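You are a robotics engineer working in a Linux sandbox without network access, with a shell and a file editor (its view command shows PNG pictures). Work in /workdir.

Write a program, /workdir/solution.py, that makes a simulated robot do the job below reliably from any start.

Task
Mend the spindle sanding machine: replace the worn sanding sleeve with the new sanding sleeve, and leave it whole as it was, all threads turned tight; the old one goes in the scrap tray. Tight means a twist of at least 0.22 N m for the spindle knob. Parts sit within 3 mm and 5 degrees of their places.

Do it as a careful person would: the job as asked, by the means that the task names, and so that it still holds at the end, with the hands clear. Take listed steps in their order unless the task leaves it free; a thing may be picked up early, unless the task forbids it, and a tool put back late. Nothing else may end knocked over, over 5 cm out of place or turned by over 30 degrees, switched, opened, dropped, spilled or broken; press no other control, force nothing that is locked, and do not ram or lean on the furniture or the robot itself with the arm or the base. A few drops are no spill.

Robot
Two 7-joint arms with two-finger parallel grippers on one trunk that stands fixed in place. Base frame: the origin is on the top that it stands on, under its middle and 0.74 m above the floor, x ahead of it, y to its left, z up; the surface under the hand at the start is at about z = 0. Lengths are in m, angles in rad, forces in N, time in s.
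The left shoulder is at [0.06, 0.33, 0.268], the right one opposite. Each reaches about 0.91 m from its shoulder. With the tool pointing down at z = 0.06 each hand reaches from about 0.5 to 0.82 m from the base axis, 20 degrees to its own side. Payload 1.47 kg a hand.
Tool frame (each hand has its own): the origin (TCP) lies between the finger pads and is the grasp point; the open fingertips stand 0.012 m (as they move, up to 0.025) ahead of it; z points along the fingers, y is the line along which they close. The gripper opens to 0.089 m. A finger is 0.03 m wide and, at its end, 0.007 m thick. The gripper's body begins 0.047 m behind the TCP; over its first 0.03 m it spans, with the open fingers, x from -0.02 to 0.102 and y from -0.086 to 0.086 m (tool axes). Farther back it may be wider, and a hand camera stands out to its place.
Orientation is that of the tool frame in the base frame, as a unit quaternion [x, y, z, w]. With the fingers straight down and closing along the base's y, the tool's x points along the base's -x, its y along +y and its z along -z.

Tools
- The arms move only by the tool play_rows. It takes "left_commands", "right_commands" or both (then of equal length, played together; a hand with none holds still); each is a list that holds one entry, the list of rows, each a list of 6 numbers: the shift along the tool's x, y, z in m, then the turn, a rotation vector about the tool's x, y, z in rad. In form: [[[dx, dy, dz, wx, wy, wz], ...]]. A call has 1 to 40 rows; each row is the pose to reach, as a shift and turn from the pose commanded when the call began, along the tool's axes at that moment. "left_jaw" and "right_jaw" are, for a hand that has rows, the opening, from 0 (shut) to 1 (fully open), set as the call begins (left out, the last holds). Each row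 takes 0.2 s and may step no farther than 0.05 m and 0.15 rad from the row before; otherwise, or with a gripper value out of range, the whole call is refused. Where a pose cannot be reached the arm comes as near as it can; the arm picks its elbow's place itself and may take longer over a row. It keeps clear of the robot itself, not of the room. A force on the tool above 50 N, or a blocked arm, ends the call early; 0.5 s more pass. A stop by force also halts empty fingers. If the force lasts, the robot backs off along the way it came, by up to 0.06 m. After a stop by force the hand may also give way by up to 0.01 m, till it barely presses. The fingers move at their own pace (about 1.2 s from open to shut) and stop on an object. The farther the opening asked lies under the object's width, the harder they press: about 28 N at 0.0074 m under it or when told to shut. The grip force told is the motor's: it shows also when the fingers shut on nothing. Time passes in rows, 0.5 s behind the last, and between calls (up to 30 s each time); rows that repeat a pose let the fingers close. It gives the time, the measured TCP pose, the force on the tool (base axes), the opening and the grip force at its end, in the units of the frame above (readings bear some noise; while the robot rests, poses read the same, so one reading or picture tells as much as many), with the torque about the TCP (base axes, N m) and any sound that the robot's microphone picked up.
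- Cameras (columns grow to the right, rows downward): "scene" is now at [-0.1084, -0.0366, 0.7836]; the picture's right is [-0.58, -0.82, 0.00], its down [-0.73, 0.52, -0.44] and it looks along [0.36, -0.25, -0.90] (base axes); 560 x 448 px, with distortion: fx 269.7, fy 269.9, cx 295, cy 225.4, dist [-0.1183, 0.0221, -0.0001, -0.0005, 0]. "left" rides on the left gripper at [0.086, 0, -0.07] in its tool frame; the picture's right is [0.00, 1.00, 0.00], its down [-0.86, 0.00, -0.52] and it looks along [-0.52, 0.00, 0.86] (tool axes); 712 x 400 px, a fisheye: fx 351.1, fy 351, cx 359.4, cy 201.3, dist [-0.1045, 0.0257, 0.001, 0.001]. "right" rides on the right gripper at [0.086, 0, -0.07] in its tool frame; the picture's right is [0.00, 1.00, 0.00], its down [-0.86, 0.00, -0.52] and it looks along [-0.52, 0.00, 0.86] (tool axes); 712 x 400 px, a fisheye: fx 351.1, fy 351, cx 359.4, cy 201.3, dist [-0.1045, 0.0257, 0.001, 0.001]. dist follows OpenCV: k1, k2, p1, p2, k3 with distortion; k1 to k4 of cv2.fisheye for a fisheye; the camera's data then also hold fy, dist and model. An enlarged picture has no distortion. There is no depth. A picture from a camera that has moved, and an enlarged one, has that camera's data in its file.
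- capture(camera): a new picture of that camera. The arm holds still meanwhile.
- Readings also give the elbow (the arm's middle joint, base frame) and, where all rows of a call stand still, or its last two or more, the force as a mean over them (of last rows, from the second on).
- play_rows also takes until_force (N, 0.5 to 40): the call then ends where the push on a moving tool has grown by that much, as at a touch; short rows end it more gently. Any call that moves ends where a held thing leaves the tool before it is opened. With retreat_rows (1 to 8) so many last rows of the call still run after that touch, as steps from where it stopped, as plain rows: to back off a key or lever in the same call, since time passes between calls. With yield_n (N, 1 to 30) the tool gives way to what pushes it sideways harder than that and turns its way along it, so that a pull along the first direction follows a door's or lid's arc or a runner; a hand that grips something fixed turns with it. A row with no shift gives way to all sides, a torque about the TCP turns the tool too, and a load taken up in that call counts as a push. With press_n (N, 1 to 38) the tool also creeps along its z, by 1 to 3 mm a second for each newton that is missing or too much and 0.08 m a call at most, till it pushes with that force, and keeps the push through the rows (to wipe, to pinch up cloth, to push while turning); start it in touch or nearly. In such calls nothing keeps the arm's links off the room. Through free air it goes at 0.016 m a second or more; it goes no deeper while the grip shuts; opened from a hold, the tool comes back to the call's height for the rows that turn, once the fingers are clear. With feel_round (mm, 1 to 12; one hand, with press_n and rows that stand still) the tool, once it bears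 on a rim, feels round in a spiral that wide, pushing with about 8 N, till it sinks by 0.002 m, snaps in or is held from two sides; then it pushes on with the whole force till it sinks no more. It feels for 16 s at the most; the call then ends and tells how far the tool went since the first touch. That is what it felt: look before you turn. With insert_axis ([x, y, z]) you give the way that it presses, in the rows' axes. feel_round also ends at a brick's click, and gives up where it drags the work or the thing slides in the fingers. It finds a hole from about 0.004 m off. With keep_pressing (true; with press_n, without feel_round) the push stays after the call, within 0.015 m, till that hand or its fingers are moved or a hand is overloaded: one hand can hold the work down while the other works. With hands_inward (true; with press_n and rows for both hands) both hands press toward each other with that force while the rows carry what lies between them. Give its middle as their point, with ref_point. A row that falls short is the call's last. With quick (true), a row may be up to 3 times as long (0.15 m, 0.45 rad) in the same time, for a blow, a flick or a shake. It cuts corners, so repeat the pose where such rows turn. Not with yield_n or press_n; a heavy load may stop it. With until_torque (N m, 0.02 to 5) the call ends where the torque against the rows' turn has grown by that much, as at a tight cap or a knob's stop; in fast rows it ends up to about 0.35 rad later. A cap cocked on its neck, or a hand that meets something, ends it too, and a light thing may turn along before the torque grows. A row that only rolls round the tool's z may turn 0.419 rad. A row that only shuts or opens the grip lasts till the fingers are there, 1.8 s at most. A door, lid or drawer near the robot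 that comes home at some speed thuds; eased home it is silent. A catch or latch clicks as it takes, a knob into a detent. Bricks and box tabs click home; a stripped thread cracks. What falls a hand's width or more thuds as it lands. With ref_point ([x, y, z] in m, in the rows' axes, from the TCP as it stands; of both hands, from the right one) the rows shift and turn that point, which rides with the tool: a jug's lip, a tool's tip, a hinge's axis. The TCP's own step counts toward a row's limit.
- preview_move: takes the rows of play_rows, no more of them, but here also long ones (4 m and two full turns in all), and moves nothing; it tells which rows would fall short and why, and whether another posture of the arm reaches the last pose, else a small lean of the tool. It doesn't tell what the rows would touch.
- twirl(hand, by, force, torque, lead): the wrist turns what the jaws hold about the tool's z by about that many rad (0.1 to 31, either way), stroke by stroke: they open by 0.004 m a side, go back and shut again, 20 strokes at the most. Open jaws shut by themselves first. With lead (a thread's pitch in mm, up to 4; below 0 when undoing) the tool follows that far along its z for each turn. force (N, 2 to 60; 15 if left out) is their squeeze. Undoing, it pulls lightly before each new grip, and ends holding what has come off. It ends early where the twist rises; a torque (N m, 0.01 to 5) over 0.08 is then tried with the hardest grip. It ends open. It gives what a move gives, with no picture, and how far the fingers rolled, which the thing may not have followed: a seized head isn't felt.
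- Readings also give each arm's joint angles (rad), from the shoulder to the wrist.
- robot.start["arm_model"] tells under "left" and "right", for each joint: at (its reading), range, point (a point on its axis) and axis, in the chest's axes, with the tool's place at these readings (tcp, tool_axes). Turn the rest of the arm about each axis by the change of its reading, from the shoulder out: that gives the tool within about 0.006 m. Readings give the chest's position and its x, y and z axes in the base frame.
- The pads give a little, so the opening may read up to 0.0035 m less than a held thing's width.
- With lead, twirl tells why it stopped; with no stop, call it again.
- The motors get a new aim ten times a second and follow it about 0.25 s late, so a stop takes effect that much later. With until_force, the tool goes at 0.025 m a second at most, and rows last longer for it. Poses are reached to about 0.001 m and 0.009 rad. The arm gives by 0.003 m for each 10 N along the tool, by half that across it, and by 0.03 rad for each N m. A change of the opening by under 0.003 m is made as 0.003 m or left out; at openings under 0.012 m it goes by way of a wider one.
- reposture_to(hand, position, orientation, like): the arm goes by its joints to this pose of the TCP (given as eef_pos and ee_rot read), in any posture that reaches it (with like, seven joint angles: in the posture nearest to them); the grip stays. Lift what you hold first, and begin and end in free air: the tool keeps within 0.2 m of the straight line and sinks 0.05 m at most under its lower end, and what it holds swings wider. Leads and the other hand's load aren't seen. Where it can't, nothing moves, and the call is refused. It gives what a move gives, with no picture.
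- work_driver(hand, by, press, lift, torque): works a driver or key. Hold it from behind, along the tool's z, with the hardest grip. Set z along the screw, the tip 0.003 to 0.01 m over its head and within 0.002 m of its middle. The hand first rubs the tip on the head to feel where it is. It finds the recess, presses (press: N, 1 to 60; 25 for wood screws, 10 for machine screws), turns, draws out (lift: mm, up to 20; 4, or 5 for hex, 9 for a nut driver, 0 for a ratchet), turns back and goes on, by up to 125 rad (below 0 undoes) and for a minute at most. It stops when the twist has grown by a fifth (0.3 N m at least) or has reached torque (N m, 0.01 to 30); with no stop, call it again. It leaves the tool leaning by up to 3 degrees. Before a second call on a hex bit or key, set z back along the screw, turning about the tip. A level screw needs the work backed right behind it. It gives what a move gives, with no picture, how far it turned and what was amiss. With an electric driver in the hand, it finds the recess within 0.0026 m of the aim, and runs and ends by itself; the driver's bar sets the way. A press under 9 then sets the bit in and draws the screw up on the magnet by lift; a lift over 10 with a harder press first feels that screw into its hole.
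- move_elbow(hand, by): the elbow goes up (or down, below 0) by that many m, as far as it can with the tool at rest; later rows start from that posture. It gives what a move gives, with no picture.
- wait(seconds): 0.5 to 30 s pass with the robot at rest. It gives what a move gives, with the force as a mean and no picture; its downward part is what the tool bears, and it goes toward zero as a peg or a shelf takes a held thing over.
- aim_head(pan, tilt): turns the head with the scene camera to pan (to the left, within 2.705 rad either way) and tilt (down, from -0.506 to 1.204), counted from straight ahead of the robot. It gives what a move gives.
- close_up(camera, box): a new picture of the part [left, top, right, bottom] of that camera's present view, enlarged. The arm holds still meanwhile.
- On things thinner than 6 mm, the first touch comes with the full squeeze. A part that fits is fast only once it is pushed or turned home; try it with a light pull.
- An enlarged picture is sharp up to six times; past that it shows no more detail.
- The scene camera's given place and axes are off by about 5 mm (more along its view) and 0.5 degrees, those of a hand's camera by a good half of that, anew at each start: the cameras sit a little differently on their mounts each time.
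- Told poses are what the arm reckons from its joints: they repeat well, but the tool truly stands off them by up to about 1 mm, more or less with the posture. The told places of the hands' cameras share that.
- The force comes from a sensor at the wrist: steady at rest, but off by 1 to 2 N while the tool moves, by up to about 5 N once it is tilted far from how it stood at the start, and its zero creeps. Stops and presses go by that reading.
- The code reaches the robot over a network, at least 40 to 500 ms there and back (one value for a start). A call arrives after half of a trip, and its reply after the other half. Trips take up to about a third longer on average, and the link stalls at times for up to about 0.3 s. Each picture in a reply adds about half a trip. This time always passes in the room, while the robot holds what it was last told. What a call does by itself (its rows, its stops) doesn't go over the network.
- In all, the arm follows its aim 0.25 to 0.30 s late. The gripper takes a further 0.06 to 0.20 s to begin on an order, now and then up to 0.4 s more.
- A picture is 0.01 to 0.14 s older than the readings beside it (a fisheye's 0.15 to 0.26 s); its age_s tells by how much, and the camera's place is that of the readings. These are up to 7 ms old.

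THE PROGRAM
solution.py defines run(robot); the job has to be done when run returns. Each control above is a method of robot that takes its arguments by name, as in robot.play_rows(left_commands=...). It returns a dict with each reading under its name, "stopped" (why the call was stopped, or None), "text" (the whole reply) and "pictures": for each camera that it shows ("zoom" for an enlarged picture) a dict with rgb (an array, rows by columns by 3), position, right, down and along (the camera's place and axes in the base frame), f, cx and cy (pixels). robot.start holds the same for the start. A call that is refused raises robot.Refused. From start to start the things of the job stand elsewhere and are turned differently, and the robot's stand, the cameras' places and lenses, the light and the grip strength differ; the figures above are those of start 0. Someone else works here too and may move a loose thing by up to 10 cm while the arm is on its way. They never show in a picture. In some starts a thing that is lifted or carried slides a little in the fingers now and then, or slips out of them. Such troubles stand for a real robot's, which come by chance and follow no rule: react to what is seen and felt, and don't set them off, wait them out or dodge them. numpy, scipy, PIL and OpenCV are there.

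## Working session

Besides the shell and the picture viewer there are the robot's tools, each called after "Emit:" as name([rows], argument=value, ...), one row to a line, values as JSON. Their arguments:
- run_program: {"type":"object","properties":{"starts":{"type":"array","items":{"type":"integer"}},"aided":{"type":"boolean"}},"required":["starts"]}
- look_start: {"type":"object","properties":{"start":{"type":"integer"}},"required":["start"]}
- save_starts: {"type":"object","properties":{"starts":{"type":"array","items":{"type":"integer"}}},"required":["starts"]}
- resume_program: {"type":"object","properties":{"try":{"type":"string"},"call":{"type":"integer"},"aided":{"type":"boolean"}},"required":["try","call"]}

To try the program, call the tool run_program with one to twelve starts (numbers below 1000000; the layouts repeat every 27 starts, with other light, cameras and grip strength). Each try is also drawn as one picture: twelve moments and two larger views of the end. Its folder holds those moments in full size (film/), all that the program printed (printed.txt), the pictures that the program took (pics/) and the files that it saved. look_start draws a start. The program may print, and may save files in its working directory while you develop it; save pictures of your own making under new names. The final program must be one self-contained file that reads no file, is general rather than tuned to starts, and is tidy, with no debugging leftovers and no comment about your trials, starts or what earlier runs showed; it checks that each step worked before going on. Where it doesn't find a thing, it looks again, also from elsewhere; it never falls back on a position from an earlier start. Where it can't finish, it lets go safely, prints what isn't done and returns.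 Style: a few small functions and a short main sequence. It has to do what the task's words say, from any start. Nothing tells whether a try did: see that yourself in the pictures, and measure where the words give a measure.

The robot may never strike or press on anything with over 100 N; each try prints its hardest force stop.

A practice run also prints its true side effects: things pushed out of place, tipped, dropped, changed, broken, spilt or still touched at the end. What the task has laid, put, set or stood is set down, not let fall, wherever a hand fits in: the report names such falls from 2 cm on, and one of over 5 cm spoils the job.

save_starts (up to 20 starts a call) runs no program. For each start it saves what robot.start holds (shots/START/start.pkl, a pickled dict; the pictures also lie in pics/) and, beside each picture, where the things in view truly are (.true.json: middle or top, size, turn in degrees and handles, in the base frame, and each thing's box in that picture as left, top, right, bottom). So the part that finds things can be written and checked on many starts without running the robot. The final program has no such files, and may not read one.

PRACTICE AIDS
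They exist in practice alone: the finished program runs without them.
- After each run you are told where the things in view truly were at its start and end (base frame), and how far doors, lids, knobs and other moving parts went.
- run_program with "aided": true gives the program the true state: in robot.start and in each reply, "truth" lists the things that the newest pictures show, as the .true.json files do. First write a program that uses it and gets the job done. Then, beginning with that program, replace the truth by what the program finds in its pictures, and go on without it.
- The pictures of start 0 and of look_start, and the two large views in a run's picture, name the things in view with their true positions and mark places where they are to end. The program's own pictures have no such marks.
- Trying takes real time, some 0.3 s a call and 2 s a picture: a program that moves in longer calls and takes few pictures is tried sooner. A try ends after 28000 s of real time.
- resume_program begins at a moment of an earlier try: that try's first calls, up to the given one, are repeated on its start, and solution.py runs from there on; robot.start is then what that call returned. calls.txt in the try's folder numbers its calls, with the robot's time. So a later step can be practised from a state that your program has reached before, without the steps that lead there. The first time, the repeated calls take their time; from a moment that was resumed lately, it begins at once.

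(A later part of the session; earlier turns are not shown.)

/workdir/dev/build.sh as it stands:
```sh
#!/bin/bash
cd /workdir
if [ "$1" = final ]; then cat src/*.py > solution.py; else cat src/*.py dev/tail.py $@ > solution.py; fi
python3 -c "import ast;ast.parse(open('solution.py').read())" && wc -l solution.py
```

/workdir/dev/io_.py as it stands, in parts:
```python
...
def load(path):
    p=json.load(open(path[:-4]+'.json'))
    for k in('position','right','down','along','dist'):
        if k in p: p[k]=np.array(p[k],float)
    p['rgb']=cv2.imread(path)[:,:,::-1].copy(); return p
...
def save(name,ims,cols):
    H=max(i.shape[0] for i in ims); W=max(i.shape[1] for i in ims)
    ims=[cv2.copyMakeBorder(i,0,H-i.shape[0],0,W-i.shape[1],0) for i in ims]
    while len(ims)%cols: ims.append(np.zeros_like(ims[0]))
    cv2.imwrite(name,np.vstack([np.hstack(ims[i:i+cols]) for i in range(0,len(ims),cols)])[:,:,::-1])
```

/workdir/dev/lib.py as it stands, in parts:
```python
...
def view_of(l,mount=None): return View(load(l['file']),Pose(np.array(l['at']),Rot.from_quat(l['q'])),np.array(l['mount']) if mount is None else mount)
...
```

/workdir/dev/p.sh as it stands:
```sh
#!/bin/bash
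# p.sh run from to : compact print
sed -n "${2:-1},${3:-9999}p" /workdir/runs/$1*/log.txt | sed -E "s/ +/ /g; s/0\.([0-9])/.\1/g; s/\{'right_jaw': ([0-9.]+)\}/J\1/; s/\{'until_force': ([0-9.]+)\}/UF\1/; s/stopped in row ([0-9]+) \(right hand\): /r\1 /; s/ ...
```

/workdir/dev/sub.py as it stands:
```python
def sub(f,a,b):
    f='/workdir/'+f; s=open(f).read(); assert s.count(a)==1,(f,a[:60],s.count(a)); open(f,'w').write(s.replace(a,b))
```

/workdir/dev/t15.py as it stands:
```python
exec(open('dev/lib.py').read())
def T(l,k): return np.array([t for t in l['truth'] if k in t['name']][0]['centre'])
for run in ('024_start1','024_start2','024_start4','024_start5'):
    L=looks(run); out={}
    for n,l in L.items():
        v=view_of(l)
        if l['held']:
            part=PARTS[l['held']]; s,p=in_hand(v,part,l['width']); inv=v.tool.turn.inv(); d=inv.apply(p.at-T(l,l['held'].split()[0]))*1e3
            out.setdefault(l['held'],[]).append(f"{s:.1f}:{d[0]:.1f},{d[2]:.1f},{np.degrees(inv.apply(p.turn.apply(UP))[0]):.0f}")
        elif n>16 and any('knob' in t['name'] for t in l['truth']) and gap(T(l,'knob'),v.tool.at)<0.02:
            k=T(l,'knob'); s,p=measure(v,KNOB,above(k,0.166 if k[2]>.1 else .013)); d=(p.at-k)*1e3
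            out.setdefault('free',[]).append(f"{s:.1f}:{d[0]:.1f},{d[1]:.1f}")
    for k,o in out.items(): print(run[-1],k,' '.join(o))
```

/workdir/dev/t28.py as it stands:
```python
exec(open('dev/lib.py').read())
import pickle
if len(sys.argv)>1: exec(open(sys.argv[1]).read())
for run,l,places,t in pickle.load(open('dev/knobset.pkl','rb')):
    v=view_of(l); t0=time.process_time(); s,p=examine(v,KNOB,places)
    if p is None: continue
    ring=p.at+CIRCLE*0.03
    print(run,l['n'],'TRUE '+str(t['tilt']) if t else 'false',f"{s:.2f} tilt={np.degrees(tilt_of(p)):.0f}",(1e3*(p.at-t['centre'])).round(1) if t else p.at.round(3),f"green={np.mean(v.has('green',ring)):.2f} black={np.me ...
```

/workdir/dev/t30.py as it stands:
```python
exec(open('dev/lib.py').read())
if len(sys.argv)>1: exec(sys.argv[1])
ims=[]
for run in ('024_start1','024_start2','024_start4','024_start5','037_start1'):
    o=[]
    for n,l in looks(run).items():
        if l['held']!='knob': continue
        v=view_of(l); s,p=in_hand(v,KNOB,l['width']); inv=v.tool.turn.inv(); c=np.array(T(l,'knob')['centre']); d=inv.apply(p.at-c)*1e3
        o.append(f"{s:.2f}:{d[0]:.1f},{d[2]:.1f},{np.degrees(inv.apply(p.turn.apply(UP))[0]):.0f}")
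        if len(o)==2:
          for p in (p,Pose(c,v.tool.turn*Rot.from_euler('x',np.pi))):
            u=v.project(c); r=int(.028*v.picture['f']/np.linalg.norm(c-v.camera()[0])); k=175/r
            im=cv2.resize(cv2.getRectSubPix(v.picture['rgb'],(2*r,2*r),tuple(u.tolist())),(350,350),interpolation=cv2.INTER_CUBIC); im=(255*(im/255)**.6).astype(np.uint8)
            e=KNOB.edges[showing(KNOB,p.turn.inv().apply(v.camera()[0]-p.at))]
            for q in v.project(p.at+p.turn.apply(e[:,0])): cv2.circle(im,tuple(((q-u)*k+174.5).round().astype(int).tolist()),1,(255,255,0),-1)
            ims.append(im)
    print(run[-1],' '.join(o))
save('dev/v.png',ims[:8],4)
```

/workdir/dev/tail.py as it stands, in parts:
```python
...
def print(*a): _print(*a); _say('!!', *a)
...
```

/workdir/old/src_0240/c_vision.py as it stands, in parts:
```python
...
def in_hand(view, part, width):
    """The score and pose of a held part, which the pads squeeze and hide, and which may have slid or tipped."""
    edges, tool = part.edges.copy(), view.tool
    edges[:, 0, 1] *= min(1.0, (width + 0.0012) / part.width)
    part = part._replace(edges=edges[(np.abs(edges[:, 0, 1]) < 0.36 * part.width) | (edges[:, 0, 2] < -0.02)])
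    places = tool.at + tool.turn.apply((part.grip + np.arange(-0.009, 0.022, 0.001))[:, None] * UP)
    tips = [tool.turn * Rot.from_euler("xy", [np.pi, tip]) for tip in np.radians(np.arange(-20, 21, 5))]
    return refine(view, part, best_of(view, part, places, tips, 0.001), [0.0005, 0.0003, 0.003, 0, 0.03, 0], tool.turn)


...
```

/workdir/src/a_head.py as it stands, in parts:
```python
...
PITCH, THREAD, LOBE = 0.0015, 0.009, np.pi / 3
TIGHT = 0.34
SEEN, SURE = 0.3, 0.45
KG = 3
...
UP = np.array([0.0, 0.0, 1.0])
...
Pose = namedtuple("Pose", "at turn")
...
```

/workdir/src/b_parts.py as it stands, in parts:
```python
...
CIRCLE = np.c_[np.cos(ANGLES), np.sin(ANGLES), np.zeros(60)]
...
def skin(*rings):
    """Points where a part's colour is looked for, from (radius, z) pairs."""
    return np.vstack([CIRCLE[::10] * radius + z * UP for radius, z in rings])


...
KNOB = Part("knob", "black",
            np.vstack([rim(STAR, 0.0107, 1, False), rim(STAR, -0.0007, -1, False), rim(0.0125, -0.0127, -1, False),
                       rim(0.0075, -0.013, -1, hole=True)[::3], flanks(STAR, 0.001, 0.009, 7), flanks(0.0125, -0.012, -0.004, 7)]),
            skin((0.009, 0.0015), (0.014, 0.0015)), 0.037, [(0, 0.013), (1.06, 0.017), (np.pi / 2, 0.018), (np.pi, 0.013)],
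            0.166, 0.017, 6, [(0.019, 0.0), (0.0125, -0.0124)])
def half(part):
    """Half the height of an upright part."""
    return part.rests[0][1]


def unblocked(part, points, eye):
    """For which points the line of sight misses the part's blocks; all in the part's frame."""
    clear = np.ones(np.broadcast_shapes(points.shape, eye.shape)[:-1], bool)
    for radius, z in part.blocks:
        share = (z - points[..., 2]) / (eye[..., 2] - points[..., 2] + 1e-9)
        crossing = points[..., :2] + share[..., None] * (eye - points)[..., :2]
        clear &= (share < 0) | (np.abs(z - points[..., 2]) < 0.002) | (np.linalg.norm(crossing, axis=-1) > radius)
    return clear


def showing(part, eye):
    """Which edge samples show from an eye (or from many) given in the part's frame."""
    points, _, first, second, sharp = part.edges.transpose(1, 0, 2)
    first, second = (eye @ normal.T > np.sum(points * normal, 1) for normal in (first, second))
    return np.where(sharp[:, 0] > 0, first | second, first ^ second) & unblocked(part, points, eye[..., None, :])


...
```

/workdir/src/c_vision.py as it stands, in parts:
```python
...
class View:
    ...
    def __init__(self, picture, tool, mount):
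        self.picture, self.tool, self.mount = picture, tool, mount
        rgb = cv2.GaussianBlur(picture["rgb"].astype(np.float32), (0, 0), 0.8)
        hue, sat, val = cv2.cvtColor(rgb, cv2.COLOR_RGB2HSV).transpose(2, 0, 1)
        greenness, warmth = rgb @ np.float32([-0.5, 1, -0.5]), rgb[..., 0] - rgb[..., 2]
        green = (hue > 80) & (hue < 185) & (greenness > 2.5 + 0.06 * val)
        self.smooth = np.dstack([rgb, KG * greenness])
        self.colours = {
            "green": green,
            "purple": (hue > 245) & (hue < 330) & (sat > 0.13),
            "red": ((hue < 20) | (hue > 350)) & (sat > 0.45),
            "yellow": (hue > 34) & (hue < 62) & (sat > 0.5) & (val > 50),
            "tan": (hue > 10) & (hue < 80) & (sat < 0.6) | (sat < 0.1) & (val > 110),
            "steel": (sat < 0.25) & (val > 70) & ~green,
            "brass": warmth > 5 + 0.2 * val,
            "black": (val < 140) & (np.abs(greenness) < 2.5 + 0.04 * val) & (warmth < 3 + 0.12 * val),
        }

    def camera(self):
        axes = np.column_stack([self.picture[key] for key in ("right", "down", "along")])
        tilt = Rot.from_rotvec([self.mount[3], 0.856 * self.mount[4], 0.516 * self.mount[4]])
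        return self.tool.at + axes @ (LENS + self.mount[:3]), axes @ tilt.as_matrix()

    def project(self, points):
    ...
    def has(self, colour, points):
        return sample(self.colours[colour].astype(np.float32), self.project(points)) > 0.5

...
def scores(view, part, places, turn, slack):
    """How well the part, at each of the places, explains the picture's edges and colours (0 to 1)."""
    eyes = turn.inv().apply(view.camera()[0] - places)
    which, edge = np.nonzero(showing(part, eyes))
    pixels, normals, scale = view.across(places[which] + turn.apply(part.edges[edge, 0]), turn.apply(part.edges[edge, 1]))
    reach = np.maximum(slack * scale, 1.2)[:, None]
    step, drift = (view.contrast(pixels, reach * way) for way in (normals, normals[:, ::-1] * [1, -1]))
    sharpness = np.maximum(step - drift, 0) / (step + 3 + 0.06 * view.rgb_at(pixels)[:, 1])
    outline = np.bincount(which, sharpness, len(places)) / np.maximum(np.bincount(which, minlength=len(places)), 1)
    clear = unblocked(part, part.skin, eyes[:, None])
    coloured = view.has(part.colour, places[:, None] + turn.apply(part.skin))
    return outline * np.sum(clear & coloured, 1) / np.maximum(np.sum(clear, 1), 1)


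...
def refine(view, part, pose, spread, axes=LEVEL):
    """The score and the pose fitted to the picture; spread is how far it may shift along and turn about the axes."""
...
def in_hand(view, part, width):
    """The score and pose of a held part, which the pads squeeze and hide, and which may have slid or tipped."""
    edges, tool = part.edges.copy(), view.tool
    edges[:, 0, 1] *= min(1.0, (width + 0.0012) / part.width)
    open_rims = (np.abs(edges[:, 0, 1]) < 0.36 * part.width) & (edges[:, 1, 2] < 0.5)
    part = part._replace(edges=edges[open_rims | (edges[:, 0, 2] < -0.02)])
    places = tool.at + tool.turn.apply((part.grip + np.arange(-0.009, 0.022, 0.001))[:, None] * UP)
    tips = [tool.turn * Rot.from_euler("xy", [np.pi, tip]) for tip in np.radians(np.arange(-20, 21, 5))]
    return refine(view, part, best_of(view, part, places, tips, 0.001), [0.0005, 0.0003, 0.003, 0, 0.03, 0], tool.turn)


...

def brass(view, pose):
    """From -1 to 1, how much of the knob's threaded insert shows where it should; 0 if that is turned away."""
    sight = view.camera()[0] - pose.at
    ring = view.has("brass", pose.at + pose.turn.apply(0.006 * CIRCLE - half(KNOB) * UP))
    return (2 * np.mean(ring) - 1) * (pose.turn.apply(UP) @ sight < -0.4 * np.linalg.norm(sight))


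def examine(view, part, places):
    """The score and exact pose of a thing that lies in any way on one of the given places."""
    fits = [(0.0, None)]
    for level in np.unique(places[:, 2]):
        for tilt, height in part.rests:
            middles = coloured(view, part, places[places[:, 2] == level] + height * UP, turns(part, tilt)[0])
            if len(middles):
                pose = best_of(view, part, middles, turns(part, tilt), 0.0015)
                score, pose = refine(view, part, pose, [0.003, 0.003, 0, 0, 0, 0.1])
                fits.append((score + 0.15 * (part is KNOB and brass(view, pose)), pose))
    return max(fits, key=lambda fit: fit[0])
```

View /workdir/dev/v.png

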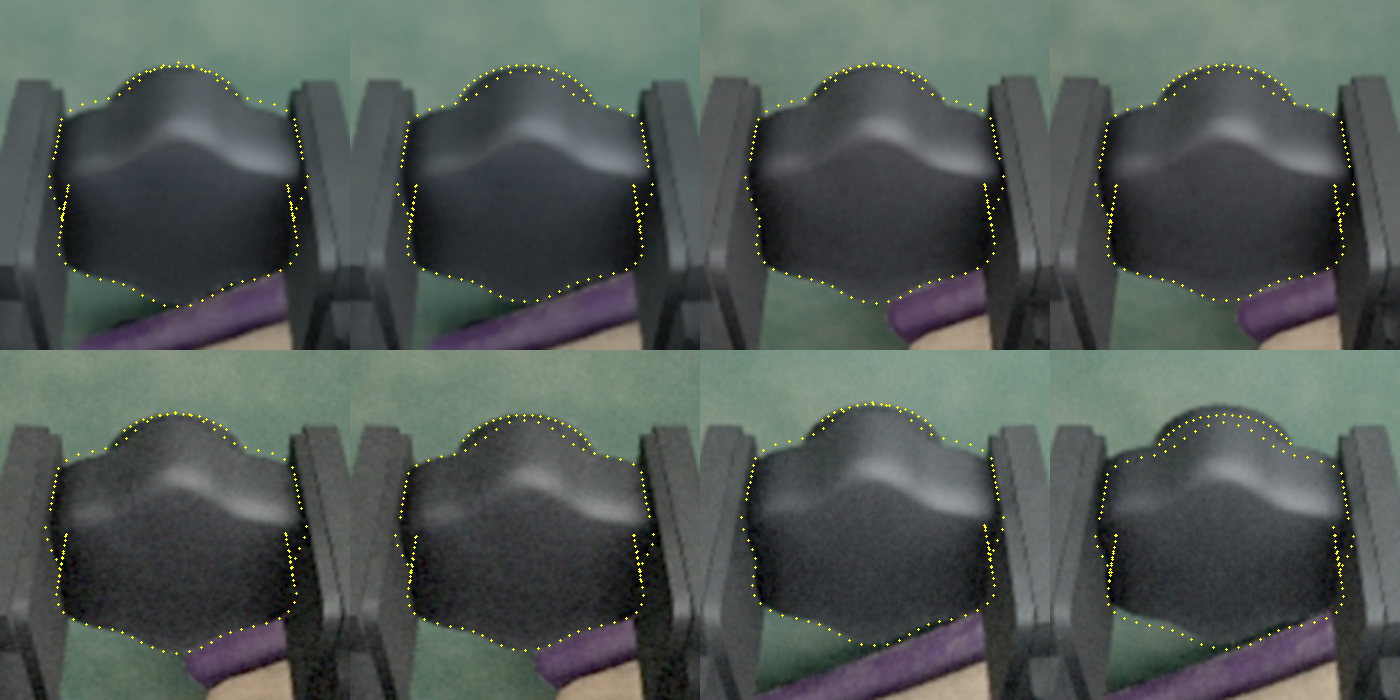

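```bash
cd /workdir; python3 - <<'E'
import sys; sys.path.insert(0,'dev')
from sub import sub
sub('src/c_vision.py','''    open_rims = (np.abs(edges[:, 0, 1]) < 0.36 * part.width) & (edges[:, 1, 2] < 0.5)
    part = part._replace(edges=edges[open_rims | (edges[:, 0, 2] < -0.02)])
''','''    part = part._replace(edges=edges[(np.abs(edges[:, 0, 1]) < 0.36 * part.width) | (edges[:, 0, 2] < -0.02)])
''')
sub('src/b_parts.py','skin((0.009, 0.0015), (0.014, 0.0015))','skin((0.009, -0.0015), (0.014, -0.0015))')
sub('src/b_parts.py','''        clear &= (share < 0) | (np.abs(z - points[..., 2]) < 0.002) | (np.linalg.norm(crossing, axis=-1) > radius)
''','''        own = np.abs(z - points[..., 2]) < np.where(share > 0, 0.002, 0.011)
        clear &= own | (np.linalg.norm(crossing, axis=-1) > radius)
''')
sub('src/b_parts.py','''"""For which points the line of sight misses the part's blocks; all in the part's frame."""''','''"""For which points the line of sight misses the part's blocks, before and behind; all in the part's frame."""''')
sub('src/c_vision.py','''def brass(view, pose):
    """From -1 to 1, how much of the knob's threaded insert shows where it should; 0 if that is turned away."""
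    sight = view.camera()[0] - pose.at
    ring = view.has("brass", pose.at + pose.turn.apply(0.006 * CIRCLE - half(KNOB) * UP))
    return (2 * np.mean(ring) - 1) * (pose.turn.apply(UP) @ sight < -0.4 * np.linalg.norm(sight))
''','''def knob_signs(view, pose):
    """What tells the knob from a shadow: bare bench round it, and its brass insert if that faces the camera."""
    sight = view.camera()[0] - pose.at
    brass = np.mean(view.has("brass", pose.at + pose.turn.apply(0.006 * CIRCLE - half(KNOB) * UP)))
    facing_camera = pose.turn.apply(UP) @ sight < -0.4 * np.linalg.norm(sight)
    return 0.3 * (brass - 0.5) * facing_camera + 0.14 * (np.mean(view.has("green", pose.at + 0.03 * CIRCLE)) - 0.5)
''')
sub('src/c_vision.py','''                score, pose = refine(view, part, pose, [0.003, 0.003, 0, 0, 0, 0.1])
                fits.append((score + 0.15 * (part is KNOB and brass(view, pose)), pose))
''','''                for _ in range(2):
                    score, pose = refine(view, part, pose, [0.003, 0.003, 0, 0, 0, 0.1])
                fits.append((score + (part is KNOB and knob_signs(view, pose)), pose))
''')
E
python3 dev/t30.py; python3 dev/t15.py | grep free; time python3 dev/t28.py
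```

```text
1 0.69:1.1,-0.7,0 0.74:0.8,-1.4,1 0.84:-0.2,0.0,-0 0.76:0.1,-0.6,-0
2 0.72:0.2,-1.2,-0 0.81:0.2,-0.4,-0 0.83:0.0,-1.6,-0 0.84:0.9,-1.2,-0
4 0.71:1.1,-1.1,-0 0.81:0.8,-1.0,-0 0.82:0.1,-0.7,-1 0.82:-0.2,-0.5,-1
5 0.73:1.9,-1.0,-0 0.73:2.4,-0.3,1
1 0.82:0.2,-0.8,0 0.79:0.4,-0.1,0 0.83:0.1,-0.9,0
1 free 0.8:0.2,-0.0 0.7:0.2,-0.0 0.7:-0.1,0.2 0.7:0.1,0.2 0.8:0.8,0.3 0.7:1.0,0.5
2 free 0.8:-0.4,0.2 0.7:0.0,-0.5 0.6:-1.0,-1.4 0.7:-0.0,-0.4 0.8:-0.6,-0.3 0.8:-0.2,0.1
4 free 0.8:0.1,-0.0 0.7:-0.2,-0.5 0.6:-0.8,-0.7 0.7:-0.3,-0.4 0.8:-0.4,0.5 0.7:0.1,0.5
5 free 0.7:0.6,1.0 0.7:0.2,1.4
041 14 false 0.36 tilt=0 [ 0.327 -0.292  0.081] green=0.55 black=0.33 16.3s
041 50 TRUE 90 0.62 tilt=90 [-0.7 -0.7  0. ] green=1.00 black=0.00 1.0s
041 55 TRUE 90 0.87 tilt=90 [-0.8  0.2  0. ] green=1.00 black=0.00 1.6s
041 73 TRUE 0 0.76 tilt=0 [ 0.2 -0.3  0. ] green=1.00 black=0.00 1.6s
041 78 TRUE 0 0.74 tilt=0 [0.1 0.3 0. ] green=1.00 black=0.00 2.3s
041 101 TRUE 180 0.84 tilt=180 [-0.8  0.4  0. ] green=1.00 black=0.00 1.6s
041 106 TRUE 180 0.99 tilt=180 [-0.1 -0.2  0. ] green=1.00 black=0.00 2.0s
042 15 TRUE 90 0.48 tilt=90 [-1.  -0.2  0. ] green=1.00 black=0.00 1.1s
042 32 false 0.31 tilt=90 [ 0.413 -0.312  0.022] green=0.37 black=0.43 10.8s
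042 54 false 0.33 tilt=90 [ 0.413 -0.319  0.022] green=0.37 black=0.45 7.5s
042 110 TRUE 90 0.61 tilt=90 [0.2 0.1 0. ] green=1.00 black=0.00 1.1s
042 134 false 0.26 tilt=90 [ 0.429 -0.208  0.03 ] green=0.23 black=0.18 3.7s
042 175 false 0.37 tilt=90 [ 0.421 -0.315  0.018] green=0.28 black=0.43 6.9s
042 213 false 0.32 tilt=90 [ 0.418 -0.358  0.022] green=0.37 black=0.40 20.6s
042 236 false 0.32 tilt=0 [ 0.43  -0.281  0.025] green=0.18 black=0.38 21.5s
042 241 TRUE 90 0.43 tilt=90 [-1.6 -0.6  0. ] green=1.00 black=0.00 1.0s
042 247 false 0.32 tilt=90 [ 0.33  -0.2    0.038] green=0.45 black=0.55 28.7s
042 261 false 0.32 tilt=61 [ 0.412 -0.358  0.029] green=0.37 black=0.43 19.6s
042 280 false 0.33 tilt=61 [ 0.459 -0.338  0.037] green=0.12 black=0.40 22.4s
042 287 false 0.33 tilt=0 [ 0.466 -0.375  0.033] green=0.28 black=0.40 19.7s
042 339 TRUE 90 0.32 tilt=61 [ 0.9  2.7 -1. ] green=1.00 black=0.00 1.1s
042 342 false 0.28 tilt=90 [ 0.632 -0.354  0.018] green=0.35 black=0.60 7.8s
042 345 false 0.32 tilt=90 [ 0.328 -0.2    0.03 ] green=0.45 black=0.55 33.5s
037 21 false 0.46 tilt=180 [0.204 0.09  0.033] green=0.77 black=0.00 3.1s
037 108 TRUE 0 0.80 tilt=0 [-0.4  0.4  0. ] green=1.00 black=0.00 1.8s
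037 155 false 0.36 tilt=61 [ 0.216 -0.504  0.029] green=0.00 black=0.00 7.4s
037 161 false 0.54 tilt=180 [0.199 0.087 0.025] green=0.75 black=0.00 3.0s
037 211 TRUE 0 0.84 tilt=0 [0.9 0.1 0. ] green=1.00 black=0.00 1.7s
037 216 TRUE 0 0.70 tilt=0 [0.4 0.1 0. ] green=1.00 black=0.00 2.3s
037 341 false 0.32 tilt=61 [ 0.213 -0.503  0.017] green=0.00 black=0.07 6.6s
real	2m50.321s
user	4m21.007s
sys	0m0.375s
```

```bash
cd /workdir; cat > dev/t31.py <<'E'
exec(open('dev/lib.py').read())
import pickle
if len(sys.argv)>1: exec(sys.argv[1])
ims=[]
for run,l,places,t in pickle.load(open('dev/knobset.pkl','rb')):
    if not t or t['tilt']!=90: continue
    v=view_of(l); c=np.array(t['centre']); s,p=examine(v,KNOB,places)
    best=max([(refine(v,KNOB,Pose(c,Rot.from_euler("zyz", [LOBE / 2, np.pi/2, yaw])),[.001,.001,0,0,0,.1])) for yaw in np.arange(0,6.28,.1)],key=lambda f:f[0])
    print(l['n'],f"{s:.2f}",(1e3*(p.at-c)).round(1),p.turn.apply(UP).round(2),'| best',f"{best[0]+knob_signs(v,best[1]):.2f}",(1e3*(best[1].at-c)).round(1),best[1].turn.apply(UP).round(2),c)
    for p in (p,best[1]):
        u=v.project(c); r=int(.028*v.picture['f']/np.linalg.norm(c-v.camera()[0])); k=175/r
        im=cv2.resize(cv2.getRectSubPix(v.picture['rgb'],(2*r,2*r),tuple(u.tolist())),(350,350),interpolation=cv2.INTER_CUBIC); im=(255*(im/255)**.6).astype(np.uint8)
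        e=KNOB.edges[showing(KNOB,p.turn.inv().apply(v.camera()[0]-p.at))]
        for q in v.project(p.at+p.turn.apply(e[:,0])): cv2.circle(im,tuple(((q-u)*k+174.5).round().astype(int).tolist()),1,(255,255,0),-1)
        for q,h in zip(v.project(p.at+p.turn.apply(KNOB.skin)),v.has('black',p.at+p.turn.apply(KNOB.skin))): cv2.circle(im,tuple(((q-u)*k+174.5).round().astype(int).tolist()),2,(0,0,255) if h else (255,0,0),-1)
        ims.append(im)
save('dev/v.png',ims,4)
E
python3 dev/t31.py
```

```text
50 0.62 [-0.7 -0.7  0. ] [ 0.62 -0.78  0.  ] | best 0.62 [-0.7 -0.7  0. ] [ 0.62 -0.78  0.  ] [0.248 0.176 0.018]
55 0.87 [-0.8  0.2  0. ] [ 0.63 -0.78  0.  ] | best 0.87 [-0.8  0.2  0. ] [ 0.62 -0.78  0.  ] [0.248 0.176 0.018]
15 0.48 [-1.  -0.2  0. ] [-0.39  0.92  0.  ] | best 0.62 [0.4 0.5 0. ] [-0.43  0.9   0.  ] [0.224 0.203 0.018]
110 0.61 [0.2 0.1 0. ] [-0.43  0.9  -0.  ] | best 0.61 [0.4 0.1 0. ] [-0.43  0.9   0.  ] [0.224 0.203 0.018]
241 0.43 [-1.6 -0.6  0. ] [-0.38  0.92  0.  ] | best 0.56 [0.1 0.2 0. ] [-0.43  0.9   0.  ] [0.224 0.203 0.018]
339 0.32 [ 0.9  2.7 -1. ] [ 0.67 -0.56  0.49] | best 0.62 [0.1 0.2 0. ] [-0.43  0.9   0.  ] [0.224 0.203 0.018]
```

View /workdir/dev/v.png

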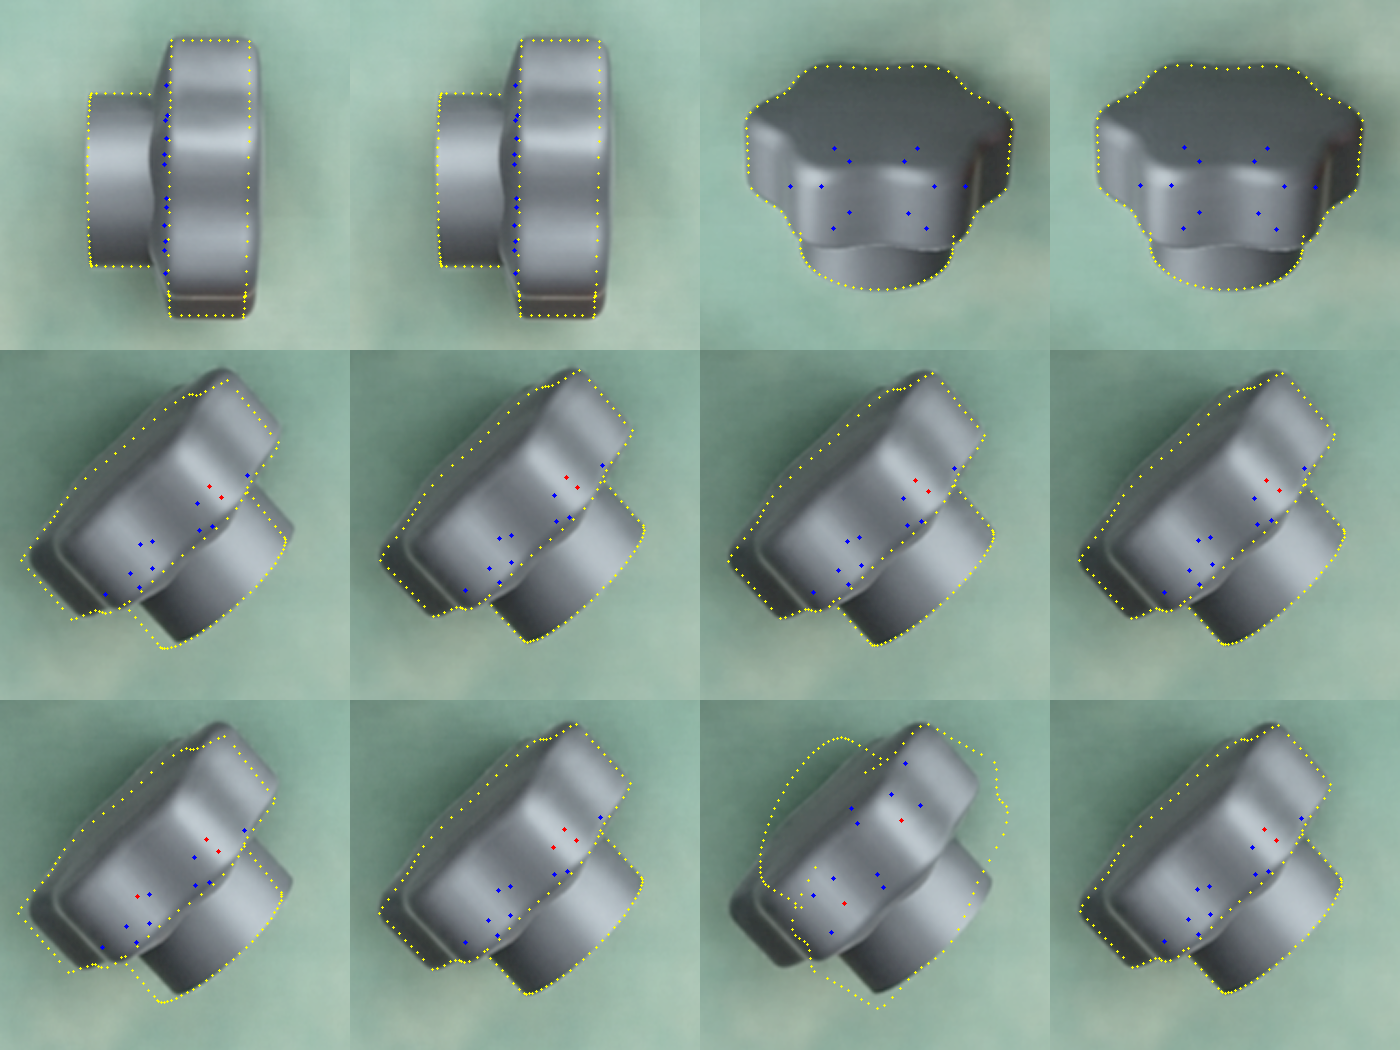

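```bash
cd /workdir; python3 - <<'E'
import sys; sys.path.insert(0,'dev')
from sub import sub
sub('src/c_vision.py','''    return outline * np.sum(clear & coloured, 1) / np.maximum(np.sum(clear, 1), 1)
''','''    return outline * np.minimum(np.sum(clear & coloured, 1) / np.maximum(0.75 * np.sum(clear, 1), 1), 1)
''')
sub('src/c_vision.py','''"brass": warmth > 5 + 0.2 * val,''','''"brass": (hue > 25) & (warmth > 5 + 0.2 * val),''')
sub('src/c_vision.py','''KG * greenness''','''3 * greenness''')
sub('src/a_head.py','''KG = 3
''','')
E
python3 dev/t31.py; time python3 dev/t28.py
```

```text
50 0.62 [-0.7 -0.7  0. ] [ 0.62 -0.78  0.  ] | best 0.62 [-0.7 -0.7  0. ] [ 0.62 -0.78  0.  ] [0.248 0.176 0.018]
55 0.87 [-0.8  0.2  0. ] [ 0.63 -0.78  0.  ] | best 0.87 [-0.8  0.2  0. ] [ 0.62 -0.78  0.  ] [0.248 0.176 0.018]
15 0.56 [-1.  -0.2  0. ] [-0.39  0.92  0.  ] | best 0.73 [0.4 0.5 0. ] [-0.43  0.9   0.  ] [0.224 0.203 0.018]
110 0.71 [0.4 0.1 0. ] [-0.44  0.9   0.  ] | best 0.72 [0.4 0.1 0. ] [-0.43  0.9   0.  ] [0.224 0.203 0.018]
241 0.72 [0.1 0.2 0. ] [-0.44  0.9   0.  ] | best 0.73 [0.1 0.2 0. ] [-0.43  0.9   0.  ] [0.224 0.203 0.018]
339 0.72 [0.1 0.2 0. ] [-0.44  0.9  -0.  ] | best 0.73 [0.1 0.2 0. ] [-0.43  0.9   0.  ] [0.224 0.203 0.018]
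041 14 false 0.37 tilt=0 [ 0.318 -0.291  0.033] green=0.57 black=0.32 15.2s
041 50 TRUE 90 0.62 tilt=90 [-0.7 -0.7  0. ] green=1.00 black=0.00 0.9s
041 55 TRUE 90 0.87 tilt=90 [-0.8  0.2  0. ] green=1.00 black=0.00 1.5s
041 73 TRUE 0 0.76 tilt=0 [ 0.2 -0.3  0. ] green=1.00 black=0.00 1.7s
041 78 TRUE 0 0.74 tilt=0 [0.1 0.3 0. ] green=1.00 black=0.00 2.3s
041 101 TRUE 180 0.84 tilt=180 [-0.8  0.4  0. ] green=1.00 black=0.00 1.8s
041 106 TRUE 180 0.99 tilt=180 [-0.1 -0.2  0. ] green=1.00 black=0.00 2.1s
042 15 TRUE 90 0.56 tilt=90 [-1.  -0.2  0. ] green=1.00 black=0.00 1.1s
042 32 false 0.36 tilt=90 [ 0.413 -0.358  0.022] green=0.38 black=0.38 11.7s
042 54 false 0.33 tilt=90 [ 0.413 -0.319  0.022] green=0.37 black=0.45 8.3s
042 110 TRUE 90 0.71 tilt=90 [0.4 0.1 0. ] green=1.00 black=0.00 1.2s
042 134 false 0.28 tilt=90 [ 0.429 -0.166  0.03 ] green=0.22 black=0.17 4.1s
042 175 false 0.42 tilt=0 [ 0.426 -0.308  0.025] green=0.22 black=0.65 7.7s
042 213 false 0.35 tilt=90 [ 0.419 -0.358  0.018] green=0.37 black=0.40 23.0s
042 236 false 0.32 tilt=0 [ 0.43  -0.281  0.025] green=0.18 black=0.38 23.5s
042 241 TRUE 90 0.72 tilt=90 [0.1 0.2 0. ] green=1.00 black=0.00 1.1s
042 247 false 0.35 tilt=90 [ 0.33  -0.2    0.038] green=0.45 black=0.55 30.3s
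042 261 false 0.39 tilt=61 [ 0.412 -0.358  0.029] green=0.37 black=0.43 21.2s
042 280 false 0.37 tilt=61 [ 0.444 -0.344  0.029] green=0.30 black=0.52 24.2s
042 287 false 0.33 tilt=0 [ 0.473 -0.374  0.013] green=0.25 black=0.45 20.5s
042 339 TRUE 90 0.72 tilt=90 [0.1 0.2 0. ] green=1.00 black=0.00 1.1s
042 342 false 0.34 tilt=90 [ 0.629 -0.332  0.018] green=0.35 black=0.53 7.2s
042 345 false 0.34 tilt=90 [ 0.328 -0.2    0.03 ] green=0.45 black=0.55 33.3s
037 21 false 0.39 tilt=61 [0.206 0.091 0.017] green=0.47 black=0.00 3.0s
037 108 TRUE 0 0.80 tilt=0 [-0.4  0.4  0. ] green=1.00 black=0.00 2.0s
037 155 false 0.44 tilt=61 [ 0.224 -0.506  0.037] green=0.00 black=0.00 8.1s
037 161 false 0.40 tilt=90 [0.201 0.098 0.038] green=0.60 black=0.00 3.6s
037 211 TRUE 0 0.84 tilt=0 [0.9 0.1 0. ] green=1.00 black=0.00 2.0s
037 216 TRUE 0 0.83 tilt=0 [0.4 0.1 0. ] green=1.00 black=0.00 2.4s
037 341 false 0.43 tilt=61 [ 0.218 -0.507  0.037] green=0.00 black=0.00 7.5s
real	3m0.556s
user	4m34.805s
sys	0m0.389s
```

```bash
cd /workdir; sed -i 's/^SEEN, SURE = 0.3, 0.45/SEEN, SURE = 0.3, 0.48/' src/a_head.py; dev/build.sh
```

```text
979 solution.py
```

Emit:
run_program(starts=[3,12,19,44], aided=true)

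```text
start 3: the program ran to its end; ended at 732 s after 407 calls; force stops 0; side effects: none; picture: runs/043_start3/film.png
truly, at the start (base frame, m): new sanding sleeve middle [0.043, -0.111, 0.038], turned 78.0 degrees; drum washer middle [0.29, -0.345, 0.149], turned -90.0 degrees; spindle knob middle [0.29, -0.345, 0.166], turned -90.0 degrees; worn sanding sleeve middle [0.29, -0.345, 0.106], turned -90.0 degrees; sleeve tray top [0.275, -0.675, 0.004], turned -88.0 degrees; spindle sanding machine middle [0.291, -0.345, 0.085], turned -90.0 degrees; mallet core block middle [0.398, 0.132, 0.01], turned -96.0 degrees; sander leaflet middle [0.613, -0.47, 0.133], turned -83.0 degrees; smooth mallet cheek middle [0.26, 0.127, 0.01], turned -93.0 degrees; scrap tray middle [0.275, -0.675, 0.015], turned -88.0 degrees
truly, at the end (base frame, m): new sanding sleeve middle [0.292, -0.341, 0.106], turned 95.0 degrees; drum washer middle [0.292, -0.341, 0.148], turned -145.0 degrees; spindle knob middle [0.292, -0.341, 0.166], turned 117.0 degrees; worn sanding sleeve middle [0.274, -0.675, 0.042], turned 64.0 degrees; sleeve tray top [0.275, -0.675, 0.004], turned -88.0 degrees; scrap tray middle [0.275, -0.675, 0.015], turned -88.0 degrees; spindle sanding machine middle [0.293, -0.341, 0.085], turned -93.0 degrees; sander leaflet middle [0.613, -0.47, 0.133], turned -83.0 degrees
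Mishap: the washer slipped out of the fingers.
Mishap: the washer slipped out of the fingers.
The new sleeve is fitted, the knob is tight and the worn sleeve is in the tray.

start 12: the program ran to its end; ended at 597 s after 380 calls; force stops 0; side effects: none; picture: runs/043_start12/film.png
truly, at the start (base frame, m): new sanding sleeve middle [0.137, -0.159, 0.038], turned 99.0 degrees; drum washer middle [0.29, -0.195, 0.149], turned -90.0 degrees; spindle knob middle [0.29, -0.195, 0.166], turned -90.0 degrees; worn sanding sleeve middle [0.29, -0.195, 0.106], turned -90.0 degrees; sleeve tray top [0.275, -0.525, 0.004], turned -88.0 degrees; spindle sanding machine middle [0.291, -0.195, 0.085], turned -90.0 degrees; scrap tray middle [0.275, -0.525, 0.015], turned -88.0 degrees; sander leaflet middle [0.569, -0.235, 0.133], turned -89.0 degrees
truly, at the end (base frame, m): new sanding sleeve middle [0.294, -0.192, 0.106], turned 17.0 degrees; drum washer middle [0.294, -0.192, 0.148], turned -32.0 degrees; spindle knob middle [0.293, -0.192, 0.166], turned 30.0 degrees; worn sanding sleeve middle [0.276, -0.524, 0.042], turned 179.0 degrees; sleeve tray top [0.275, -0.525, 0.004], turned -88.0 degrees; scrap tray middle [0.275, -0.525, 0.015], turned -88.0 degrees; spindle sanding machine middle [0.295, -0.192, 0.085], turned -92.0 degrees
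The new sleeve is fitted, the knob is tight and the worn sleeve is in the tray.

start 19: the program ran to its end; ended at 694 s after 386 calls; force stops 0; side effects: none; picture: runs/043_start19/film.png
truly, at the start (base frame, m): new sanding sleeve middle [0.1, 0.005, 0.038], turned 167.0 degrees; drum washer middle [0.29, -0.245, 0.149], turned -90.0 degrees; spindle knob middle [0.29, -0.245, 0.166], turned -90.0 degrees; worn sanding sleeve middle [0.29, -0.245, 0.106], turned -90.0 degrees; sleeve tray top [0.275, -0.575, 0.004], turned -88.0 degrees; spindle sanding machine middle [0.291, -0.245, 0.085], turned -90.0 degrees; sander leaflet middle [0.567, -0.281, 0.133], turned -83.0 degrees; mallet core block middle [0.398, 0.232, 0.01], turned -96.0 degrees; scrap tray middle [0.275, -0.575, 0.015], turned -88.0 degrees; smooth mallet cheek middle [0.26, 0.227, 0.01], turned -93.0 degrees
truly, at the end (base frame, m): new sanding sleeve middle [0.294, -0.244, 0.106], turned 163.0 degrees; drum washer middle [0.294, -0.244, 0.148], turned -28.0 degrees; spindle knob middle [0.294, -0.243, 0.166], turned -165.0 degrees; worn sanding sleeve middle [0.278, -0.575, 0.042], turned -110.0 degrees; sleeve tray top [0.275, -0.575, 0.004], turned -88.0 degrees; scrap tray middle [0.275, -0.575, 0.015], turned -88.0 degrees; spindle sanding machine middle [0.295, -0.244, 0.085], turned -96.0 degrees
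The new sleeve is fitted, the knob is tight and the worn sleeve is in the tray.

start 44: the program ran to its end; ended at 653 s after 381 calls; force stops 0; side effects: none; picture: runs/043_start44/film.png
truly, at the start (base frame, m): new sanding sleeve middle [0.234, 0.184, 0.038], turned -141.0 degrees; drum washer middle [0.24, -0.195, 0.149], turned -90.0 degrees; spindle knob middle [0.24, -0.195, 0.166], turned -90.0 degrees; worn sanding sleeve middle [0.24, -0.195, 0.106], turned -90.0 degrees; sleeve tray top [0.225, -0.525, 0.004], turned -88.0 degrees; sander leaflet middle [0.525, -0.077, 0.133], turned -92.0 degrees; spindle sanding machine middle [0.241, -0.195, 0.085], turned -90.0 degrees
truly, at the end (base frame, m): new sanding sleeve middle [0.244, -0.192, 0.106], turned 179.0 degrees; drum washer middle [0.245, -0.192, 0.148], turned 172.0 degrees; spindle knob middle [0.245, -0.192, 0.166], turned 36.0 degrees; worn sanding sleeve middle [0.227, -0.524, 0.042], turned -142.0 degrees; sleeve tray top [0.225, -0.525, 0.004], turned -88.0 degrees; scrap tray middle [0.225, -0.525, 0.015], turned -88.0 degrees; spindle sanding machine middle [0.246, -0.192, 0.085], turned -92.0 degrees
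The new sleeve is fitted, the knob is tight and the worn sleeve is in the tray.
```

```bash
cd /workdir; grep -n "!!" runs/043_start3/log.txt; n=$(grep -n "!!" runs/043_start3/log.txt | head -1 | cut -d: -f1); W=230 dev/p.sh 043_start3 $((n-14)) $((n+45))
```

```text
154:!! Mishap: the washer slipped out of the fingers.
292:!! Mishap: the washer slipped out of the fingers.
523:!! The new sleeve is fitted, the knob is tight and the worn sleeve is in the tray.
 #110 capture new [.043, -.111, .038]/0 drum[.29, -.345, .149]/0 spin[.3, -.111, .013]/0 worn[.29, -.344, .106]/0
 * examine machine .76 [ .291 -.3449 .068 ] tilt=0 hd=-.06 (.1s)
 #111 play4 t=195.4 p=[ .2906 -.3447 .2197] yaw=-.070 z=[-.006 -.002] F=[-.3, .2, -.2] T=.01 w=.0585 
 #112 capture new [.043, -.111, .038]/0 drum[.29, -.345, .149]/0 spin[.3, -.111, .013]/0 worn[.29, -.344, .106]/0
 * measure machine .78 [ .291 -.3446 .068 ] tilt=0 hd=.00 (.0s)
 * on_spindle washer .69 [ .2911 -.3448 .149 ] tilt=0 hd=.00 (.0s)
 #113 play2 J.79 t=197.4 p=[ .2906 -.3446 .2198] yaw=-.070 z=[-.006 -.002] F=[-.4, .2, -.1] T=.01 w=.0697 
 #114 play11 UF8 t=20.3 p=[ .2908 -.3446 .17 ] yaw=-.062 z=[-.006 -.002] F=[-.2, .2, -.2] T=.02 w=.0697 
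 #115 play1 J.0 t=202.4 p=[ .2909 -.3447 .1704] yaw=-.062 z=[.002 .004] F=[-.3, .0, .1] T=.02 w=.0479 
 #116 play8 UF20 t=204.7 p=[ .2911 -.3446 .2025] yaw=-.062 z=[.004 .004] F=[-.1, .0, -.9] T=.01 w=.0479 
== park washer t=204.7
 #117 play3 t=206.4 p=[ .2911 -.3441 .2594] yaw=-.062 z=[-.004 -.004] F=[-.3, -.1, -.5] T=.01 w=.0473 
 #118 play23 t=211.8 p=[ .21 -.0201 .2601] yaw=2.722 z=[-0. -.002] F=[-.2, -.1, .1] T=.01 w=.0371 STOP r23 the held thing left the tool; the commanded pose is now the measured one ['heard: thud']
 #119 play1 J.84 t=213.5 p=[ .2099 -.02 .2599] yaw=2.722 z=[-0. -.002] F=[-.3, .2, -.1] T=.01 w=.0751 
!! Mishap: the washer slipped out of the fingers.
== let_go t=213.5
 #120 play1 J.84 t=214.4 p=[ .2099 -.02 .2599] yaw=2.722 z=[-0. -.002] F=[-.3, .0, .1] T=.01 w=.0751 
 #121 play2 t=215.5 p=[ .21 -.0198 .3006] yaw=2.722 z=[-0. -.002] F=[-.2, .1, -.2] T=.01 w=.0751 
== fetch washer t=215.5
 STATE {"n": 121, "mount": [.001097536407703759, .0002641605608273929, .001763028385418336, -.001838635930201114, .001747804010998648], "known": {"machine": [.2910274858095992, -.3448914037966941, .068], "new sleeve": [.0439826455
== pick_up washer t=215.5
 #122 play14 t=219.0 p=[ .21 -.0198 .3004] yaw=1.122 z=[-.004 .002] F=[-.3, -.1, .0] T=.01 w=.0751 
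 #123 capture new [.043, -.111, .038]/0 drum[.262, .068, .005]/180 spin[.3, -.111, .013]/0 worn[.29, -.344, .106]/0
 #124 close_up 
 * examine washer .00 (.0s)
 #125 capture new [.043, -.111, .038]/0 drum[.262, .068, .005]/180 spin[.3, -.111, .013]/0 worn[.29, -.344, .106]/0
 * search washer n=3268 [ .363 .67 -.27 .0045] (.2s)
 #126 play20 t=224.7 p=[.2645 .0697 .3002] yaw=-1.300 z=[-.004 .001] F=[-.4, .1, -.2] T=.02 w=.0751 
 #127 capture new [.043, -.111, .038]/0 drum[.262, .068, .005]/180 spin[.3, -.111, .013]/0 worn[.29, -.344, .106]/0
 #128 close_up 
 * examine washer .89 [.2635 .0696 .0045] tilt=0 hd=-.00 (.3s)
 #129 preview every row is in reach
 #130 play4 t=227.2 p=[.2639 .0693 .3 ] yaw=-1.571 z=[ 0. -.003] F=[.2, .1, -.1] T=.01 w=.0751 
 #131 play40 {'until_force': 8, 'right_jaw': .79} t=236.6 p=[.2634 .0696 .0906] yaw=-1.571 z=[ 0. -.003] F=[.0, .2, -.1] T=.02 w=.07 
 #132 capture new [.043, -.111, .038]/0 drum[.262, .068, .005]/180 spin[.3, -.111, .013]/0 worn[.29, -.344, .106]/0
 #133 close_up 
 * examine washer .88 [.2633 .0687 .0045] tilt=0 hd=.00 (.3s)
 #134 play2 J.79 t=238.5 p=[.2642 .069 .0907] yaw=-1.571 z=[ 0. -.003] F=[-.1, -.1, -.1] T=.01 w=.07 
 #135 play15 UF8 t=242.2 p=[.2635 .0685 .025 ] yaw=-1.571 z=[ 0. -.003] F=[-.3, .2, .0] T=.01 w=.07 
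 #136 play1 J.0 t=244.4 p=[.2635 .0686 .0252] yaw=-1.571 z=[ 0. -.003] F=[-.2, .4, .0] T=.01 w=.0469 
== park washer t=244.4
 #137 play7 t=247.0 p=[.263 .0682 .2603] yaw=-1.571 z=[ 0. -.003] F=[-.3, .3, -.5] T=.01 w=.0469 
 #138 play7 t=249.2 p=[.3894 .0096 .2603] yaw=-.806 z=[ .002 -.001] F=[-.4, .2, -.4] T=.02 w=.0469 
 #139 capture HELD [ .1 .7 -.7]/180 new [.043, -.111, .038]/0 drum[.389, .009, .24]/180 spin[.3, -.111, .013]/0 worn[.29, -.344, .106]/0
 #140 preview every row is in reach
 #141 play2 t=25.8 p=[.3898 .0094 .2599] yaw=-.797 z=[.001 .002] F=[-.1, .3, -.5] T=.02 w=.0469 
 #142 play40 UF8 t=26.1 p=[.3899 .0101 .0505] yaw=-.797 z=[.001 .002] F=[-.3, .4, -.8] T=.02 w=.0469 
 #143 play21 UF4 t=264.0 p=[.39 .0104 .0252] yaw=-.797 z=[.001 .002] F=[-.1, .0, .1] T=.02 w=.0469 STOP r16 force
 #144 play1 J.79 t=265.5 p=[.39 .0104 .0251] yaw=-.797 z=[.001 .002] F=[-.2, -.1, -.4] T=.02 w=.0697 
 #145 play5 t=267.2 p=[.3904 .0102 .0953] yaw=-.797 z=[.001 .002] F=[.0, .3, -.4] T=.02 w=.0697 
 #146 play7 t=269.3 p=[.3899 .0093 .3002] yaw=-.797 z=[.001 .002] F=[-.2, .0, -.2] T=.01 w=.0697 
 #147 play14 t=272.8 p=[.3898 .0097 .2997] yaw=.804 z=[ .003 -.001] F=[-.2, .1, -.3] T=.01 w=.0697 
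 #148 capture new [.043, -.111, .038]/0 drum[.389, .01, .005]/180 spin[.3, -.111, .013]/0 worn[.29, -.344, .106]/0
 #149 close_up 
 * examine washer .89 [.3904 .0092 .0045] tilt=0 hd=-.00 (.1s)
== fetch worn sleeve t=272.8
 STATE {"n": 149, "mount": [.001097536407703759, .0002641605608273929, .001763028385418336, -.001838635930201114, .001747804010998648], "known": {"machine": [.2910274858095992, -.3448914037966941, .068], "new sleeve": [.0439826455
 #150 play13 t=276.8 p=[ .2895 -.3448 .2994] yaw=-.068 z=[0. .004] F=[.1, .3, -.3] T=.01 w=.0697 
 #151 capture new [.043, -.111, .038]/0 drum[.389, .01, .005]/180 spin[.3, -.111, .013]/0 worn[.29, -.344, .106]/0
 * examine machine .77 [ .291 -.3448 .068 ] tilt=0 hd=.00 (.0s)
```

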